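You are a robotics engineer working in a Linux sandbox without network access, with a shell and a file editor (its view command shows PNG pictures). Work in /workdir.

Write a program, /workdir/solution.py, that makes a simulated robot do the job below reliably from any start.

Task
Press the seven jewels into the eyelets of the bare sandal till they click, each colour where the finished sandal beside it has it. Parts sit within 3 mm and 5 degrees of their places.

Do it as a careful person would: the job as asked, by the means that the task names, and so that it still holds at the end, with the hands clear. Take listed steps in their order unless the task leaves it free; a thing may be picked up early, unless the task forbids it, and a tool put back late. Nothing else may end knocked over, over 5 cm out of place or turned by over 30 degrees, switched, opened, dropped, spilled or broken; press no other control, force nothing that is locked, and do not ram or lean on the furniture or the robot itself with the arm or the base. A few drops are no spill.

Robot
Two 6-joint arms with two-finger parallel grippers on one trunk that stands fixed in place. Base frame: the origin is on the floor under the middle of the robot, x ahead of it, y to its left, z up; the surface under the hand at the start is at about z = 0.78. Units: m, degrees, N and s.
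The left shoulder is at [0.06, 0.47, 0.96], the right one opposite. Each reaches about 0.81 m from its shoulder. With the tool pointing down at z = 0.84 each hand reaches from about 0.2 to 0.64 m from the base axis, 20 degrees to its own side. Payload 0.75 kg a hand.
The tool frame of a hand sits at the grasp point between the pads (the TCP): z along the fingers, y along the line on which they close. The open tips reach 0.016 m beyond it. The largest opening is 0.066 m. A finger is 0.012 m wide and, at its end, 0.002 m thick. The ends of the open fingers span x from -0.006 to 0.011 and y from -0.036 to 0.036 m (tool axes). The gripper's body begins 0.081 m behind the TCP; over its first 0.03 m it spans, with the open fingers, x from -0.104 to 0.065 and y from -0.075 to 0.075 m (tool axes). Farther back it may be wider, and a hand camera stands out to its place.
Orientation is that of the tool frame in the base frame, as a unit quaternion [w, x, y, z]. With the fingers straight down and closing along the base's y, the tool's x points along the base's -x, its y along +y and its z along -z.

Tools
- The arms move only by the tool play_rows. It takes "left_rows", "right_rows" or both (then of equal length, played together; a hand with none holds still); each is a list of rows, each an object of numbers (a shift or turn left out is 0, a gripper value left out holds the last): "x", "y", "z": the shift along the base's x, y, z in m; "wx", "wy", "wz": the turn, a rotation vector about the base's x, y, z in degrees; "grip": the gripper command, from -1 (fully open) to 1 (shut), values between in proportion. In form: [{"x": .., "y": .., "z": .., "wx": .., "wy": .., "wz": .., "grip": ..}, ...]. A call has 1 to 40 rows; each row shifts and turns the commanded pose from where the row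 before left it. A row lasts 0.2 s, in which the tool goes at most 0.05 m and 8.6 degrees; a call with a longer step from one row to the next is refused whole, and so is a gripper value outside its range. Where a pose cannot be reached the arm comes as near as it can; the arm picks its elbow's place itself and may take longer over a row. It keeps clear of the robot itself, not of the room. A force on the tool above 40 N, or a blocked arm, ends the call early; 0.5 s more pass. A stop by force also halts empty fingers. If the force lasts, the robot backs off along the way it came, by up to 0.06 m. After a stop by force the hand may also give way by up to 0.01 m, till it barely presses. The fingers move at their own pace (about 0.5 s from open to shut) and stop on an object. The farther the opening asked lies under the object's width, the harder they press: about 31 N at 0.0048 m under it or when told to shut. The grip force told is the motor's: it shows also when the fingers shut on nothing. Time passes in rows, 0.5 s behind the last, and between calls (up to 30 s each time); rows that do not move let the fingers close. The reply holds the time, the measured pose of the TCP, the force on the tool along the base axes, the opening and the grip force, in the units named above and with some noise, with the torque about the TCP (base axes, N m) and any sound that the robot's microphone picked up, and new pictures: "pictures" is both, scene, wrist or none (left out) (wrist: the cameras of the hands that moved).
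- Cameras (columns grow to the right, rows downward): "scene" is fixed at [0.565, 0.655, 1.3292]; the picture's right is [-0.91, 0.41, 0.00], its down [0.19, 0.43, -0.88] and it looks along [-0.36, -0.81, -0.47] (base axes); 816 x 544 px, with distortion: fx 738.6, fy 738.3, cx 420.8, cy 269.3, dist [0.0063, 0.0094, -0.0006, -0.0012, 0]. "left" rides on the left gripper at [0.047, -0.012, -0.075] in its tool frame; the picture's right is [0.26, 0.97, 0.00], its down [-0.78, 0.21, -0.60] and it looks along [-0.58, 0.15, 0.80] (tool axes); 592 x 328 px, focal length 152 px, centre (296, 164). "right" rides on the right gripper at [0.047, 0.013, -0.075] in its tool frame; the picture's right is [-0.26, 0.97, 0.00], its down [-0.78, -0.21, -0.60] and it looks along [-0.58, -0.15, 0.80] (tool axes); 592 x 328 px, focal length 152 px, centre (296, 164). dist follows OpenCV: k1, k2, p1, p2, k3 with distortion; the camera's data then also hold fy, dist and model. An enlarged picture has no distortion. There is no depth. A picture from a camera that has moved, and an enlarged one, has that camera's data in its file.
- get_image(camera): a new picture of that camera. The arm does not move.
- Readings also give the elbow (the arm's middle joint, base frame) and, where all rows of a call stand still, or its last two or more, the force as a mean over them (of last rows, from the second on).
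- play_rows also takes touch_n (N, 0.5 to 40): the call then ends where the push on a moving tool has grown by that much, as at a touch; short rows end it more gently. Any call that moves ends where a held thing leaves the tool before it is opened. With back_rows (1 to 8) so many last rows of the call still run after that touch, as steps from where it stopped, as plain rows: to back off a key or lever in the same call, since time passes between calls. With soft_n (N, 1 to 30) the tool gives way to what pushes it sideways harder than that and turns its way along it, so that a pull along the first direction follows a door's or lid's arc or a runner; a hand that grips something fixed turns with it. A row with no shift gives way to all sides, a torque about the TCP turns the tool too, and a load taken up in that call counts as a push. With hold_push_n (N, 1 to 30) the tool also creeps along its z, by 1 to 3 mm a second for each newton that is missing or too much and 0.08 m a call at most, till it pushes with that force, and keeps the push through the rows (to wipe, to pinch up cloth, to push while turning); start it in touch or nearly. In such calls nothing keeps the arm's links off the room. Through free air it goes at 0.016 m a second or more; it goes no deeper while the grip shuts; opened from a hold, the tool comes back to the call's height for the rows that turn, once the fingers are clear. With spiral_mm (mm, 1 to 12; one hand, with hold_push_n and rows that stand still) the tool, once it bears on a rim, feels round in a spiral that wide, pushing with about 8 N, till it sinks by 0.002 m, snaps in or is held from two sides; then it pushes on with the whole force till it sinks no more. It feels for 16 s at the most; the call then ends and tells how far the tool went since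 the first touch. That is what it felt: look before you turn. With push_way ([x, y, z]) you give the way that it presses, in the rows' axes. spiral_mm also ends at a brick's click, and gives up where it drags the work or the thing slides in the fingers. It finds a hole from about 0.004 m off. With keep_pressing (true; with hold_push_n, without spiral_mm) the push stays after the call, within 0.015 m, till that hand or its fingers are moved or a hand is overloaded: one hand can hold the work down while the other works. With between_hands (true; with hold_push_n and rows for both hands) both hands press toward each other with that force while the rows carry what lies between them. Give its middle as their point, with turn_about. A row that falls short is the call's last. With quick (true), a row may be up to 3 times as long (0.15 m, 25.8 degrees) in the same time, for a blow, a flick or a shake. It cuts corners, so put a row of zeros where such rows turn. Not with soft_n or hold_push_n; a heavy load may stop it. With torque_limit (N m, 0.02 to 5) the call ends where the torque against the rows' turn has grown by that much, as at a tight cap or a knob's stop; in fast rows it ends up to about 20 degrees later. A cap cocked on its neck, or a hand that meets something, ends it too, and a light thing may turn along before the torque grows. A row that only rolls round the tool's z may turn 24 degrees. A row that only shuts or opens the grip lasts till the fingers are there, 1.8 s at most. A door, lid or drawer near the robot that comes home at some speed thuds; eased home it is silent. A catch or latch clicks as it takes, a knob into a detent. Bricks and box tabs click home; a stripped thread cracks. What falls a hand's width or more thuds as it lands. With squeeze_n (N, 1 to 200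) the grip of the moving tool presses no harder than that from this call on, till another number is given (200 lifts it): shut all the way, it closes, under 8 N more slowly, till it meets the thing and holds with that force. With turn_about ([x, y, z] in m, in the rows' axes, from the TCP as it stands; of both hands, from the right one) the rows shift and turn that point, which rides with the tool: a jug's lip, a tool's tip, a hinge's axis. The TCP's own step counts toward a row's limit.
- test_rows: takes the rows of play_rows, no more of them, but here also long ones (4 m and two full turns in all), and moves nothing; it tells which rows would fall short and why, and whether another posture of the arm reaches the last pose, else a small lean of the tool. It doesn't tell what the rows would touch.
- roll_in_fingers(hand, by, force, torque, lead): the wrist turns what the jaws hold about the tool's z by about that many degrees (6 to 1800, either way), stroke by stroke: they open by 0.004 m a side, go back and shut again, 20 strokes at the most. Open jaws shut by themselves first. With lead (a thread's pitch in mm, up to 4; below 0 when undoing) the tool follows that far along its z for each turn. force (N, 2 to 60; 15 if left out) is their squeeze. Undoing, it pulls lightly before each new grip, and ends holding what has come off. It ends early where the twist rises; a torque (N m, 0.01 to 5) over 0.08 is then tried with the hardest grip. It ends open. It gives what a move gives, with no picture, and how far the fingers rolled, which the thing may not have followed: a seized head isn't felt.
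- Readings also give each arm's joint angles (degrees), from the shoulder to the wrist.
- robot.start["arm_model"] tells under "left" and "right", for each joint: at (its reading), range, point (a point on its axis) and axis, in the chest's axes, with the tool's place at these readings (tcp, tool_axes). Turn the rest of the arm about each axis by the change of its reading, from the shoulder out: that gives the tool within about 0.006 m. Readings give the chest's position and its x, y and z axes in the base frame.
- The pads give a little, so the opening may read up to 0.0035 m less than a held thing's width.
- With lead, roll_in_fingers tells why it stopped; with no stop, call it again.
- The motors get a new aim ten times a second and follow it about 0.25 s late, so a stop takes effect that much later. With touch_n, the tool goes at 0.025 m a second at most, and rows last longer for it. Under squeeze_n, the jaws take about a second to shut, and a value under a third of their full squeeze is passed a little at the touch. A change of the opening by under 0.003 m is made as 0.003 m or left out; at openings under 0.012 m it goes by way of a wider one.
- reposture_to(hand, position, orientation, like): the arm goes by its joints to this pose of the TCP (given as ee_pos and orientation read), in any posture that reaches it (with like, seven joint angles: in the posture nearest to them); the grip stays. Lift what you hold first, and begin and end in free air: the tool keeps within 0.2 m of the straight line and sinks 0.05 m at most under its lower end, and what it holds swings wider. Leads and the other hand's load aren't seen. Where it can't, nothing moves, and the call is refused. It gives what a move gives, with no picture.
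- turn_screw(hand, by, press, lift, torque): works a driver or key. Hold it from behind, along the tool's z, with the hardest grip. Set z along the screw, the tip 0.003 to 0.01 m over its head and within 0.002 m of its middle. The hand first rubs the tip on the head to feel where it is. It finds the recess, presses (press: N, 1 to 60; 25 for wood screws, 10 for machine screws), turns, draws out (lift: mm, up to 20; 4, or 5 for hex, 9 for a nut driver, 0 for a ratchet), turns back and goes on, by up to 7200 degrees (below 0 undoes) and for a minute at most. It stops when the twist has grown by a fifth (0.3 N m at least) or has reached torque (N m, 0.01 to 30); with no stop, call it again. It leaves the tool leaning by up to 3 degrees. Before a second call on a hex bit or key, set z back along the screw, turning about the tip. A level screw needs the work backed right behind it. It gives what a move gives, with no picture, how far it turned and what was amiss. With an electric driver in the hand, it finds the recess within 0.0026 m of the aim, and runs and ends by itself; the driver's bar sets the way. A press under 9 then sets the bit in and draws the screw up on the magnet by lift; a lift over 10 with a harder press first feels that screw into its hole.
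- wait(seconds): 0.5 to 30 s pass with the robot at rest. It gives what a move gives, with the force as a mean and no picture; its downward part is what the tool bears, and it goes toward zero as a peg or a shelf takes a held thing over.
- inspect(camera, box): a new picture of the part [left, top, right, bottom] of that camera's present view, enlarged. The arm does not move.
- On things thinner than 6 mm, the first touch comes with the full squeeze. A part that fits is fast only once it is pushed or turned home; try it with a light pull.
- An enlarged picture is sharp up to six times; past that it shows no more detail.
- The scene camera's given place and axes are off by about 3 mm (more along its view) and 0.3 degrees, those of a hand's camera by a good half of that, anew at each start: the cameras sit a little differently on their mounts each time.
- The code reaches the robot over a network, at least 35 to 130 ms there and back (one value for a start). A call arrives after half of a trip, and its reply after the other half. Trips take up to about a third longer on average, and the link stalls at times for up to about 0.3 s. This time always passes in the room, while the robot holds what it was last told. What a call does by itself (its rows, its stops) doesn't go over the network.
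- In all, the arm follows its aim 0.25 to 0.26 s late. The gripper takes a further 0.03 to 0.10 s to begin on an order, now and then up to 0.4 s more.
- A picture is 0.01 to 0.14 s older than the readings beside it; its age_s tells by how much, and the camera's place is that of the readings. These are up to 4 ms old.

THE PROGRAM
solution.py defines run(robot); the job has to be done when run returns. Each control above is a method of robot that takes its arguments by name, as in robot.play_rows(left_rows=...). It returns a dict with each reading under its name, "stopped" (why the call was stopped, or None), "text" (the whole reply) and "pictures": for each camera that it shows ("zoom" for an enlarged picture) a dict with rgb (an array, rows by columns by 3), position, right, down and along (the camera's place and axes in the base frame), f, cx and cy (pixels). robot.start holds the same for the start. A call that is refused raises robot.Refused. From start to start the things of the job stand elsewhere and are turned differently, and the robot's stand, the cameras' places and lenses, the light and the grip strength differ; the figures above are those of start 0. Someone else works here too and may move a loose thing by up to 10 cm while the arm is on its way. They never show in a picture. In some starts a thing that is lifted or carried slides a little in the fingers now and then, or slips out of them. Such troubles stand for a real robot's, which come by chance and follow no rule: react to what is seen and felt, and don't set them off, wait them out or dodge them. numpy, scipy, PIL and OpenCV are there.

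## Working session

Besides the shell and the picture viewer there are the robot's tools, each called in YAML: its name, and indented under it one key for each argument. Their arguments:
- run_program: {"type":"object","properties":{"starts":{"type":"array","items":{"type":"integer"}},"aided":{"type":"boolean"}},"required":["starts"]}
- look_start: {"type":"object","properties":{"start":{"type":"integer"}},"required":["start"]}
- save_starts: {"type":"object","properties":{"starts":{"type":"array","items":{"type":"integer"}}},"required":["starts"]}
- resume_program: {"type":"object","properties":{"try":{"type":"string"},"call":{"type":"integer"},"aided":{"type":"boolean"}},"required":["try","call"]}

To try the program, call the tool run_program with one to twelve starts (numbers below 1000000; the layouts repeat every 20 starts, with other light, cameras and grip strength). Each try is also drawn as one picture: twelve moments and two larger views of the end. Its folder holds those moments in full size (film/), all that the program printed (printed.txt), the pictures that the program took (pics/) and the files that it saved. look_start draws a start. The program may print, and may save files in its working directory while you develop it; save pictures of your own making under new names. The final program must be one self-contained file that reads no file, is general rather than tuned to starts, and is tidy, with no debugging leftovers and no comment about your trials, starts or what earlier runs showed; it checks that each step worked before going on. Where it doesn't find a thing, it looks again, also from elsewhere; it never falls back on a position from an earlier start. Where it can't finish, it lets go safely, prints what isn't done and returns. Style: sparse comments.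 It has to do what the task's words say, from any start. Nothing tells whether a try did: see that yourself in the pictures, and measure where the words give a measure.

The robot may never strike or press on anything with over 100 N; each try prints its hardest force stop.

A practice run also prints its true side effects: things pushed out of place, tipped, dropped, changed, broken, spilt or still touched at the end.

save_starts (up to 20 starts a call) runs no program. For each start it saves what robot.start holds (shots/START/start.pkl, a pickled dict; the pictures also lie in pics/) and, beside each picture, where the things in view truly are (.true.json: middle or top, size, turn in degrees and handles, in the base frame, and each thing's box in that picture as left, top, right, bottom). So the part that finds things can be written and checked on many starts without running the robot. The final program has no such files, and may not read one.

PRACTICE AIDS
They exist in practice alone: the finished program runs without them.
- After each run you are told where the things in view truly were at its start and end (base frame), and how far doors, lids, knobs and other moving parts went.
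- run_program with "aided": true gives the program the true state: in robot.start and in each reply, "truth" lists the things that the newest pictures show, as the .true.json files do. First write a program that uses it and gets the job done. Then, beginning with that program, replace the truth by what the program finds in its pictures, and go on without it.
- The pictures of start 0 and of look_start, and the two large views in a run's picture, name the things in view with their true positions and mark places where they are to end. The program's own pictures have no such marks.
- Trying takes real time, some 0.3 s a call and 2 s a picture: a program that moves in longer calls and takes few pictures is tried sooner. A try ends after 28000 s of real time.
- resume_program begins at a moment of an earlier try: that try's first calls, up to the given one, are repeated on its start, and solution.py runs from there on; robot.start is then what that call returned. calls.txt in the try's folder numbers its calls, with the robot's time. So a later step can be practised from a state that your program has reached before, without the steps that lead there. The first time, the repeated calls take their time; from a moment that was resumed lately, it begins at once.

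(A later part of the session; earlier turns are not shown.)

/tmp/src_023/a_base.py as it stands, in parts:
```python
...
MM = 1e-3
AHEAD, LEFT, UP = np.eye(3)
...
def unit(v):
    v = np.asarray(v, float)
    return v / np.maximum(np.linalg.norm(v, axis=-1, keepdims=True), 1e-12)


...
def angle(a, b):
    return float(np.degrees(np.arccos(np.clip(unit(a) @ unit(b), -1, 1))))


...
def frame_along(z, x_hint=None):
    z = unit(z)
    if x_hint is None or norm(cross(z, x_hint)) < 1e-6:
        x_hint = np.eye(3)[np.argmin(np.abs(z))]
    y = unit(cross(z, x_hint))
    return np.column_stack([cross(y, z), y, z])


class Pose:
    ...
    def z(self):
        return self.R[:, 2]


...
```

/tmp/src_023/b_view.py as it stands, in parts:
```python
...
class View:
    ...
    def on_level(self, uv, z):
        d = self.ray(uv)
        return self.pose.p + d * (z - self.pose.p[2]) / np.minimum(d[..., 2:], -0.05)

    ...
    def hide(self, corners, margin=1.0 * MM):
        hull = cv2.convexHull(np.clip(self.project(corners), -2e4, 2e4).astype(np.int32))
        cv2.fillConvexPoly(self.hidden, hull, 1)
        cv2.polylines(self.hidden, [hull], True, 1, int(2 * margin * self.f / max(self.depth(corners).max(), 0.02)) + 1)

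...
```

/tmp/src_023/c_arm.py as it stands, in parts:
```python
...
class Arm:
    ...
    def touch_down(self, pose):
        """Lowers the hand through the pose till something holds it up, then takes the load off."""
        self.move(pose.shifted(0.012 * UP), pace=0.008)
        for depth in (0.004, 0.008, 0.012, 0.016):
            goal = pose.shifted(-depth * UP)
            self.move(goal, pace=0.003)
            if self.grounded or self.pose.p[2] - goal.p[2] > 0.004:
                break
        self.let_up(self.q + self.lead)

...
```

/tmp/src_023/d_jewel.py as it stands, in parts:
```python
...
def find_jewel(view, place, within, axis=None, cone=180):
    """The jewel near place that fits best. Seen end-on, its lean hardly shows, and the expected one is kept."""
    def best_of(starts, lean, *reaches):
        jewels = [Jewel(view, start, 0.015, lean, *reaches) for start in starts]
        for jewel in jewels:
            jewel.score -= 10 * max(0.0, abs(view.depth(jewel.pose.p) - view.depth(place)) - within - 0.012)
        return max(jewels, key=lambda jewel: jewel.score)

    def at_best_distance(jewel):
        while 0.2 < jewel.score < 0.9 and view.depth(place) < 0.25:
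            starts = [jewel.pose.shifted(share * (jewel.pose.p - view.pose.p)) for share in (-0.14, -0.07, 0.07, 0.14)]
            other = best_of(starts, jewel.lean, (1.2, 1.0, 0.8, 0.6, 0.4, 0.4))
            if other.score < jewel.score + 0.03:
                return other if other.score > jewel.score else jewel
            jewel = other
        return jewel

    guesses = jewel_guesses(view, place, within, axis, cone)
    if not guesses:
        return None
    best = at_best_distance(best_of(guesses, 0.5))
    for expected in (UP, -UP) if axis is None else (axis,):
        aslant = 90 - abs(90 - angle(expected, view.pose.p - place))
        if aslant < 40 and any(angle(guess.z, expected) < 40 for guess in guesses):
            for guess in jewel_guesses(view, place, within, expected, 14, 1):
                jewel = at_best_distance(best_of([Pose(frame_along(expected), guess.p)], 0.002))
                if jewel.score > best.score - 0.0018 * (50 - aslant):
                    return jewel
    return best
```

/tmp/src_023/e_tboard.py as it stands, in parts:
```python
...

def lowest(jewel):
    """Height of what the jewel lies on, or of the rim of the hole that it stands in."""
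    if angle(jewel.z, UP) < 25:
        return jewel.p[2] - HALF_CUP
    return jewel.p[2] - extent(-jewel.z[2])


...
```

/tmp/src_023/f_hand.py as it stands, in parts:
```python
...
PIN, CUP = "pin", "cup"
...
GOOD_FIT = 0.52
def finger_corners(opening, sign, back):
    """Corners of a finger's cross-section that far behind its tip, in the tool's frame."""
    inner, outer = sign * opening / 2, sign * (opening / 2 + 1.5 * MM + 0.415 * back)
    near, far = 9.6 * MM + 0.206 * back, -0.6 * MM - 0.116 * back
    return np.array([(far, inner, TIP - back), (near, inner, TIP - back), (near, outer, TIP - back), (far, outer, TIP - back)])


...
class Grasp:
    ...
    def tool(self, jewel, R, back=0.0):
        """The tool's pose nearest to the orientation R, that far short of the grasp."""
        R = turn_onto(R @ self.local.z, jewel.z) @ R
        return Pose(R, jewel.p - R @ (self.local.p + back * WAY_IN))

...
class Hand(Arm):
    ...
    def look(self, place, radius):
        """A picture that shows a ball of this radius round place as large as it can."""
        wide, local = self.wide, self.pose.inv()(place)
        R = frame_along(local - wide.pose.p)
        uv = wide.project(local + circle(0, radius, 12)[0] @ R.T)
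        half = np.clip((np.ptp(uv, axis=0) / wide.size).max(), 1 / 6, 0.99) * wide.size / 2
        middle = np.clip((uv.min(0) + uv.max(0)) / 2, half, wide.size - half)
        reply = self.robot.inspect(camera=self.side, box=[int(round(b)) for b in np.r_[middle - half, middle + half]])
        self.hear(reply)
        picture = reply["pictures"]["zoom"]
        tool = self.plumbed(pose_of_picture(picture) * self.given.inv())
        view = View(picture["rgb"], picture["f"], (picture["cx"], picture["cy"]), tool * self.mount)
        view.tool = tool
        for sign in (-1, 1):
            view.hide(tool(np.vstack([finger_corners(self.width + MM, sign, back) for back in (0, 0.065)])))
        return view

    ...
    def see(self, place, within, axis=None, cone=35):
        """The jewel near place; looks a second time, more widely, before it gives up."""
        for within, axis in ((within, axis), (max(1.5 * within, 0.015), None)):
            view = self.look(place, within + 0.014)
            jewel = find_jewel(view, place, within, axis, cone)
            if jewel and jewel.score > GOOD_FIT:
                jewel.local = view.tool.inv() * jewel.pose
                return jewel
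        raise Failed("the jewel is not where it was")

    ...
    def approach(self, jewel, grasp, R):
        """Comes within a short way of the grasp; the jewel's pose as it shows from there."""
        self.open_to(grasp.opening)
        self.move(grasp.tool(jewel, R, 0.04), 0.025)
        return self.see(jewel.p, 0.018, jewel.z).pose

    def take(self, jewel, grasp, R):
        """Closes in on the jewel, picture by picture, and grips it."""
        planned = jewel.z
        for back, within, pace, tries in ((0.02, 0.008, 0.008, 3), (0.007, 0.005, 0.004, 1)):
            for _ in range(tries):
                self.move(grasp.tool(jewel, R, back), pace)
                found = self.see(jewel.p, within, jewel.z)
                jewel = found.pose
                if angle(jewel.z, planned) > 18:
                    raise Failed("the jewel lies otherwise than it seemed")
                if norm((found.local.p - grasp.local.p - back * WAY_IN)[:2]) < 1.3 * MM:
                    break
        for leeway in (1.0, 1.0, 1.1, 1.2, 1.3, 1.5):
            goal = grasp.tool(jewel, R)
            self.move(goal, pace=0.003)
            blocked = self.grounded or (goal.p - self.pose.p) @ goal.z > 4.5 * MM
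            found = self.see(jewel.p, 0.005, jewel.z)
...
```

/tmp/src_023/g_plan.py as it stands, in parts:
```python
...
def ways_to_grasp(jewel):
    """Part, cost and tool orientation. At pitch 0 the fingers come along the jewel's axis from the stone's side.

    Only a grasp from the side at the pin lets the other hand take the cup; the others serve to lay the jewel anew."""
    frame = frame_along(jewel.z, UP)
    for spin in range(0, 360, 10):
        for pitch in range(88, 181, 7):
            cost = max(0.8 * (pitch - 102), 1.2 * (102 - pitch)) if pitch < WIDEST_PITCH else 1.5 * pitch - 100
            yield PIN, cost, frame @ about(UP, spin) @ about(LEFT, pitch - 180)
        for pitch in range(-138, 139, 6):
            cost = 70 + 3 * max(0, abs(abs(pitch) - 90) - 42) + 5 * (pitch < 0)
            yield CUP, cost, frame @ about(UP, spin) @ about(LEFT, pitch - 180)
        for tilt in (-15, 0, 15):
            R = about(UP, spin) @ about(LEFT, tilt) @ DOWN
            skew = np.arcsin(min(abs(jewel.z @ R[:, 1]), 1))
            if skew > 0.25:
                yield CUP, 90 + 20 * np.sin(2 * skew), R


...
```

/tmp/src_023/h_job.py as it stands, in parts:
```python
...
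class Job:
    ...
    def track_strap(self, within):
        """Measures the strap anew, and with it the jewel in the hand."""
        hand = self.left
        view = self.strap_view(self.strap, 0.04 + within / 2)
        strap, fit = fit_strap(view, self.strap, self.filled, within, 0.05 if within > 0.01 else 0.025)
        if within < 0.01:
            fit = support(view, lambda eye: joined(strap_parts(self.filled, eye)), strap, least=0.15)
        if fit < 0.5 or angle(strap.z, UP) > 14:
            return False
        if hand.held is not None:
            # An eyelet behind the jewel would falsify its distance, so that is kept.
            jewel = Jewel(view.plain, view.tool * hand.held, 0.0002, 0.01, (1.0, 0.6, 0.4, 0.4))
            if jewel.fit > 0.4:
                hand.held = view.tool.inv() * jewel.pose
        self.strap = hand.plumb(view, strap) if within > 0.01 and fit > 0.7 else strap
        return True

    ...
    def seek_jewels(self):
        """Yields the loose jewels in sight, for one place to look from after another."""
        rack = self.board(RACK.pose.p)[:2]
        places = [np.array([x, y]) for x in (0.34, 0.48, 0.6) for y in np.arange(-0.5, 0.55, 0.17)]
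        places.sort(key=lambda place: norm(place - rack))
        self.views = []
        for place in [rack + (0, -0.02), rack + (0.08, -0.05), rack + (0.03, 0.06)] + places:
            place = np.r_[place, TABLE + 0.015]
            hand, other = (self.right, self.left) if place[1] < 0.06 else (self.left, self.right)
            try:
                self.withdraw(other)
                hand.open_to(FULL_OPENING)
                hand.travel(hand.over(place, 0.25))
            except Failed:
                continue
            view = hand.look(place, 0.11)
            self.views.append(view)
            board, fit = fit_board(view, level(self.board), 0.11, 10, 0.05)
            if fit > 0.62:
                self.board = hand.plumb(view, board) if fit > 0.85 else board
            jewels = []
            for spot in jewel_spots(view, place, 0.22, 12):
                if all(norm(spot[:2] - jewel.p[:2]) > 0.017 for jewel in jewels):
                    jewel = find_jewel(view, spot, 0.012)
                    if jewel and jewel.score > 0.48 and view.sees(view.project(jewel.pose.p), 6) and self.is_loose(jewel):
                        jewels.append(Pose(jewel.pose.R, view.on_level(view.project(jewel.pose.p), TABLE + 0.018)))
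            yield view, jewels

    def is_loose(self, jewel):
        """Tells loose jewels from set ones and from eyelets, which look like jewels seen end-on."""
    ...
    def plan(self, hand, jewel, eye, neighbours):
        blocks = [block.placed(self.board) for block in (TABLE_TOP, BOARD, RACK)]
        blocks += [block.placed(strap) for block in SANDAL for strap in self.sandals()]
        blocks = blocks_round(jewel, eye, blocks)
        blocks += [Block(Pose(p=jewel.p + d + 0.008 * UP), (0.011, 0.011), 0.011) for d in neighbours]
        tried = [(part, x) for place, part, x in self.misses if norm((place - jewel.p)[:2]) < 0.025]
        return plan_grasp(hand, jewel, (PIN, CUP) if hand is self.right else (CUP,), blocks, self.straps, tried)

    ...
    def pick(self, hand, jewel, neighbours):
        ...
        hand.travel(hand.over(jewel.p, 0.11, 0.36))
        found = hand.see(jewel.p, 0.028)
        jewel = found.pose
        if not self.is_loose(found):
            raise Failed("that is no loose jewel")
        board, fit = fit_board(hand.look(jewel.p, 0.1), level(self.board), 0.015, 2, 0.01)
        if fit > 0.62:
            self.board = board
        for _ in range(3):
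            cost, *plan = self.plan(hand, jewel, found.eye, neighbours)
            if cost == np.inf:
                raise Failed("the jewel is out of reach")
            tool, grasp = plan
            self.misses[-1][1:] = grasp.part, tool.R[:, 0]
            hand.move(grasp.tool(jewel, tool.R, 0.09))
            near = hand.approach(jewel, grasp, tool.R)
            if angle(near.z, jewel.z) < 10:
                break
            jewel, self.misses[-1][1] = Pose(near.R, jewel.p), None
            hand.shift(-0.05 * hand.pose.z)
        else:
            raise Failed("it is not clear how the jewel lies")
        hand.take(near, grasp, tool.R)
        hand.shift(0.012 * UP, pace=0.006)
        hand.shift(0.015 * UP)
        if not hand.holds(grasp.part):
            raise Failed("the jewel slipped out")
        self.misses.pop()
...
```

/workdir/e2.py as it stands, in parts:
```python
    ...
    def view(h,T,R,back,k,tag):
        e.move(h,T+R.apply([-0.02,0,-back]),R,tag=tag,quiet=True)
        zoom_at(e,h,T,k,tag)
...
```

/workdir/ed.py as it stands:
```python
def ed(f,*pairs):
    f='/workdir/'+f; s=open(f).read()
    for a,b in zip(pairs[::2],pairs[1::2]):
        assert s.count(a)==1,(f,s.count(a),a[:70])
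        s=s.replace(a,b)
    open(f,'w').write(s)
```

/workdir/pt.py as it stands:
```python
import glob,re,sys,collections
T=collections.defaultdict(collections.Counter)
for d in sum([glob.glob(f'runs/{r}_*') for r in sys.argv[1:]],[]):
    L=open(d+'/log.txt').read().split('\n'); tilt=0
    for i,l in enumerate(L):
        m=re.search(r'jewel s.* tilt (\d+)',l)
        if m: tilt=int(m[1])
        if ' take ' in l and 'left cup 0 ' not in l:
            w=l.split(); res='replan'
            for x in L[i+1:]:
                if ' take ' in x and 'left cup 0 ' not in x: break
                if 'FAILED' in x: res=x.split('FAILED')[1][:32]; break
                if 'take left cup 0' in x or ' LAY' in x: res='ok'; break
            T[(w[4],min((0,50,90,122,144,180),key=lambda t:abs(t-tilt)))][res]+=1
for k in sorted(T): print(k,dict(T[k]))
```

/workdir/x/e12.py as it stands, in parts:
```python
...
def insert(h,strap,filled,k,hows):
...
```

View /workdir/v/m.png

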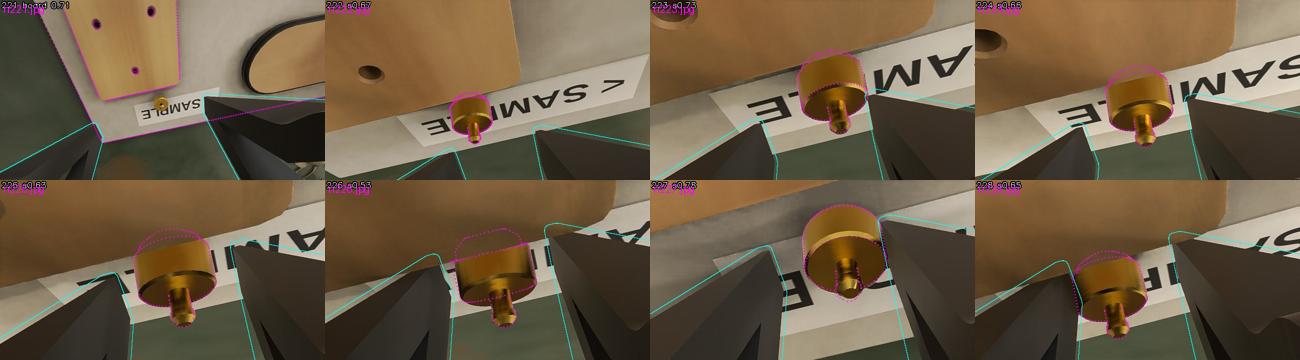

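```bash
cd /workdir && python3 - <<'EOF'
import sys; sys.path.insert(0,'/workdir')
from ed import ed
ed('src/c_arm.py',
'''        for depth in (0.004, 0.008, 0.012, 0.016):
''','''        for depth in np.arange(-0.006, 0.017, 0.004):
''')
ed('src/d_jewel.py',
'''    """The jewel near place that fits best. Seen end-on, its lean hardly shows, and the expected one is kept."""''',
'''    """The jewel near place that fits best. Seen end-on or poorly, its lean hardly shows, and the expected one is kept."""''',
'''        if aslant < 40 and any(angle(guess.z, expected) < 40 for guess in guesses):
''','''        favour = 0.0018 * (50 - aslant) * (aslant < 40) + 0.08 * (axis is not None and best.score < 0.66)
        if favour and any(angle(guess.z, expected) < 40 for guess in guesses):
''',
'best.score - 0.0018 * (50 - aslant):','best.score - favour:')
ed('src/f_hand.py',
'''            view.hide(tool(np.vstack([finger_corners(self.width + MM, sign, back) for back in (0, 0.065)])))
''','''            flare = 6 * MM * (sign * self.mount.p[1] > 0)
            view.hide(tool(np.vstack([finger_corners(self.width + MM, sign, 0),
                                      finger_corners(self.width + MM + flare, sign, 0.065)])))
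''',
'''            if jewel and jewel.score > GOOD_FIT:
''','''            if jewel and (jewel.score > GOOD_FIT or (within < 0.01 and jewel.fit > 0.7)):
''',
'''        return self.see(jewel.p, 0.018, jewel.z).pose
''','''        found = self.see(jewel.p, 0.018, jewel.z)
        end_on = abs(jewel.z @ unit(found.eye - jewel.p)) > 0.9
        return Pose(jewel.R, found.pose.p) if end_on else found.pose
''')
ed('src/e_tboard.py',
'''def lowest(jewel):''','''def settled(jewel):
    """A jewel that seems nearly upright or upside down stands just so."""
    pole = np.copysign(1, jewel.z[2]) * UP
    return Pose(frame_along(pole), jewel.p) if angle(jewel.z, pole) < 15 else jewel


def lowest(jewel):''')
ed('src/g_plan.py',
'''    frame = frame_along(jewel.z, UP)
''','''    frame, tippy = frame_along(jewel.z, UP), 110 < angle(jewel.z, UP) < 165
''',
'yield PIN, cost, frame','yield PIN, cost + 70 * tippy, frame')
ed('src/h_job.py',
'least=0.15)','least=0.08)',
'''        jewel = found.pose
        if not self.is_loose(found):''','''        jewel = settled(found.pose)
        if not self.is_loose(found):''',
'''        for _ in range(3):
            cost, *plan = self.plan(hand, jewel, found.eye, neighbours)''','''        for leeway in (13, 18, 25):
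            cost, *plan = self.plan(hand, jewel, found.eye, neighbours)''',
'''            if angle(near.z, jewel.z) < 10:
                break
            jewel, self.misses[-1][1] = Pose(near.R, jewel.p), None
''','''            if angle(settled(near).z, jewel.z) < leeway:
                break
            jewel, self.misses[-1][1] = Pose(settled(near).R, jewel.p), None
''',
'''jewels.append(Pose(jewel.pose.R, view.on_level(''','''jewels.append(Pose(settled(jewel.pose).R, view.on_level(''')
EOF
sed -n 1,200p src/h_job.py | grep -n "settled" ; python3 build.py x/dbg.py; cat x/lib.py | head -30; cat je.py | head -30
```

```text
120:                        jewels.append(Pose(settled(jewel.pose).R, view.on_level(view.project(jewel.pose.p), TABLE + 0.018)))
174:        jewel = settled(found.pose)
188:            if angle(settled(near).z, jewel.z) < leeway:
190:            jewel, self.misses[-1][1] = Pose(settled(near).R, jewel.p), None
import pickle,os
np.set_printoptions(precision=2,suppress=True,linewidth=200)
DOWN_=np.diag([-1.,1,-1])
LOG=[];_N=[0]
def save(): pickle.dump(LOG,open('log.pkl','wb'))
def note(view,items,text):
    im=np.ascontiguousarray(np.clip(view.raw,0,255).astype(np.uint8)).copy()
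    for outline,pose in items:
        X,T,w=outline(pose.inv()(view.pose.p))
        for u in view.project(pose(X)): cv2.circle(im,(int((u[0]-.5)*16),int((u[1]-.5)*16)),9,(255,0,255),-1,cv2.LINE_AA,4)
    im[cv2.morphologyEx(view.hidden,cv2.MORPH_GRADIENT,np.ones((2,2)))>0]=(0,255,255)
    text='%d %s'%(_N[0],text)
    cv2.putText(im,text,(2,14),0,0.5,(0,0,0),3); cv2.putText(im,text,(2,14),0,0.5,(255,255,255),1)
    cv2.imwrite('n%03d.jpg'%_N[0],im[...,::-1],[1,90]); _N[0]+=1
def show(tag,h,r):
    extra={k:v for k,v in r.items() if not k.startswith(('left_','right_','chest','text','time','pictures','truth','stopped'))}
    print(tag,h.side,h.pose.p*1e3,'w',h.width,r[h.side+'_finger_force'],'F',h.force,r['stopped'],extra)
class Spy:
    def __init__(s,robot): s._r=robot; s.n=0; s.t=0; s.last=robot.start
    def __getattr__(s,name):
        f=getattr(s._r,name)
        if name in('start','Refused'): return f
        def g(**k):
            r=f(**k); s.n+=1; s.t=r.get('time',s.t); s.last=r
            odd={a:b for a,b in r.items() if a=='heard' or 'reach' in a or (a=='stopped' and b)}
            if odd: print('   !!',s.n,name,odd)
            return r
        return g
exec(open('dev.py').read())
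import multiprocessing as mp
D=pickle.load(open('/tmp/ds.pkl','rb'))
import os
S=[k for k in D if k['step']=='PICK' and k['Jp'][2]<.83 and eval(os.environ.get('F','1'),dict(k=k,t=angle(k['JR'][:,2],UP)))][::int(sys.argv[1])]
old=len(sys.argv)>2
def one(k):
    if old: return k['JR'],k['Jp'],k['score'],0
    cv2.setNumThreads(1); t=time.process_time()
    J=find_jewel(kview(k),k['place'],k['within'],k['axis'],k['cone'])
    return J.pose.R,J.pose.p,J.score,time.process_time()-t
with mp.Pool(2) as p: R=p.map(one,S)
rows=[]
for k,(Rm,p,s,t) in zip(S,R):
    j=Pose(Rm,p); tilt=angle(j.z,UP); st=min((0,50,90,122,144,180),key=lambda a:abs(a-tilt))
    low=lowest(Pose(about(LEFT,st),p)) if st else p[2]-HALF_CUP
    rows.append((int(k['run']),k['local'][2],st,tilt-st,(low-TABLE)*1e3,s,t))
A=np.array(rows); pickle.dump((S,R,A),open('/tmp/je.pkl','wb'))
for name,sel in(('far',A[:,1]>75),('mid',(A[:,1]<75)&(A[:,1]>36)),('near',A[:,1]<36)):
    for nm,s2 in(('lying',A[:,2]==90),('up',A[:,2]==0),('down',A[:,2]>100)):
        a=A[sel&s2]
        if not len(a): continue
        e=a[:,4]-np.clip(np.round(a[:,4]/12),0,2)*12
        print('%-4s %-5s n%3d  dz p10/50/90 %5.1f %5.1f %5.1f  |dz|>3.5: %2.0f%%  |dtilt| p50/90 %4.1f %4.1f  score p10/50 %.2f %.2f <.52: %d'%(name,nm,len(a),*np.percentile(e,[10,50,90]),100*np.mean(abs(e)>3.5),*np.percentile(abs(a[:,3]),[50,90]),*np.percentile(a[:,5],[10,50]),(a[:,5]<.52).sum()))
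print('t',A[:,6].mean())
```

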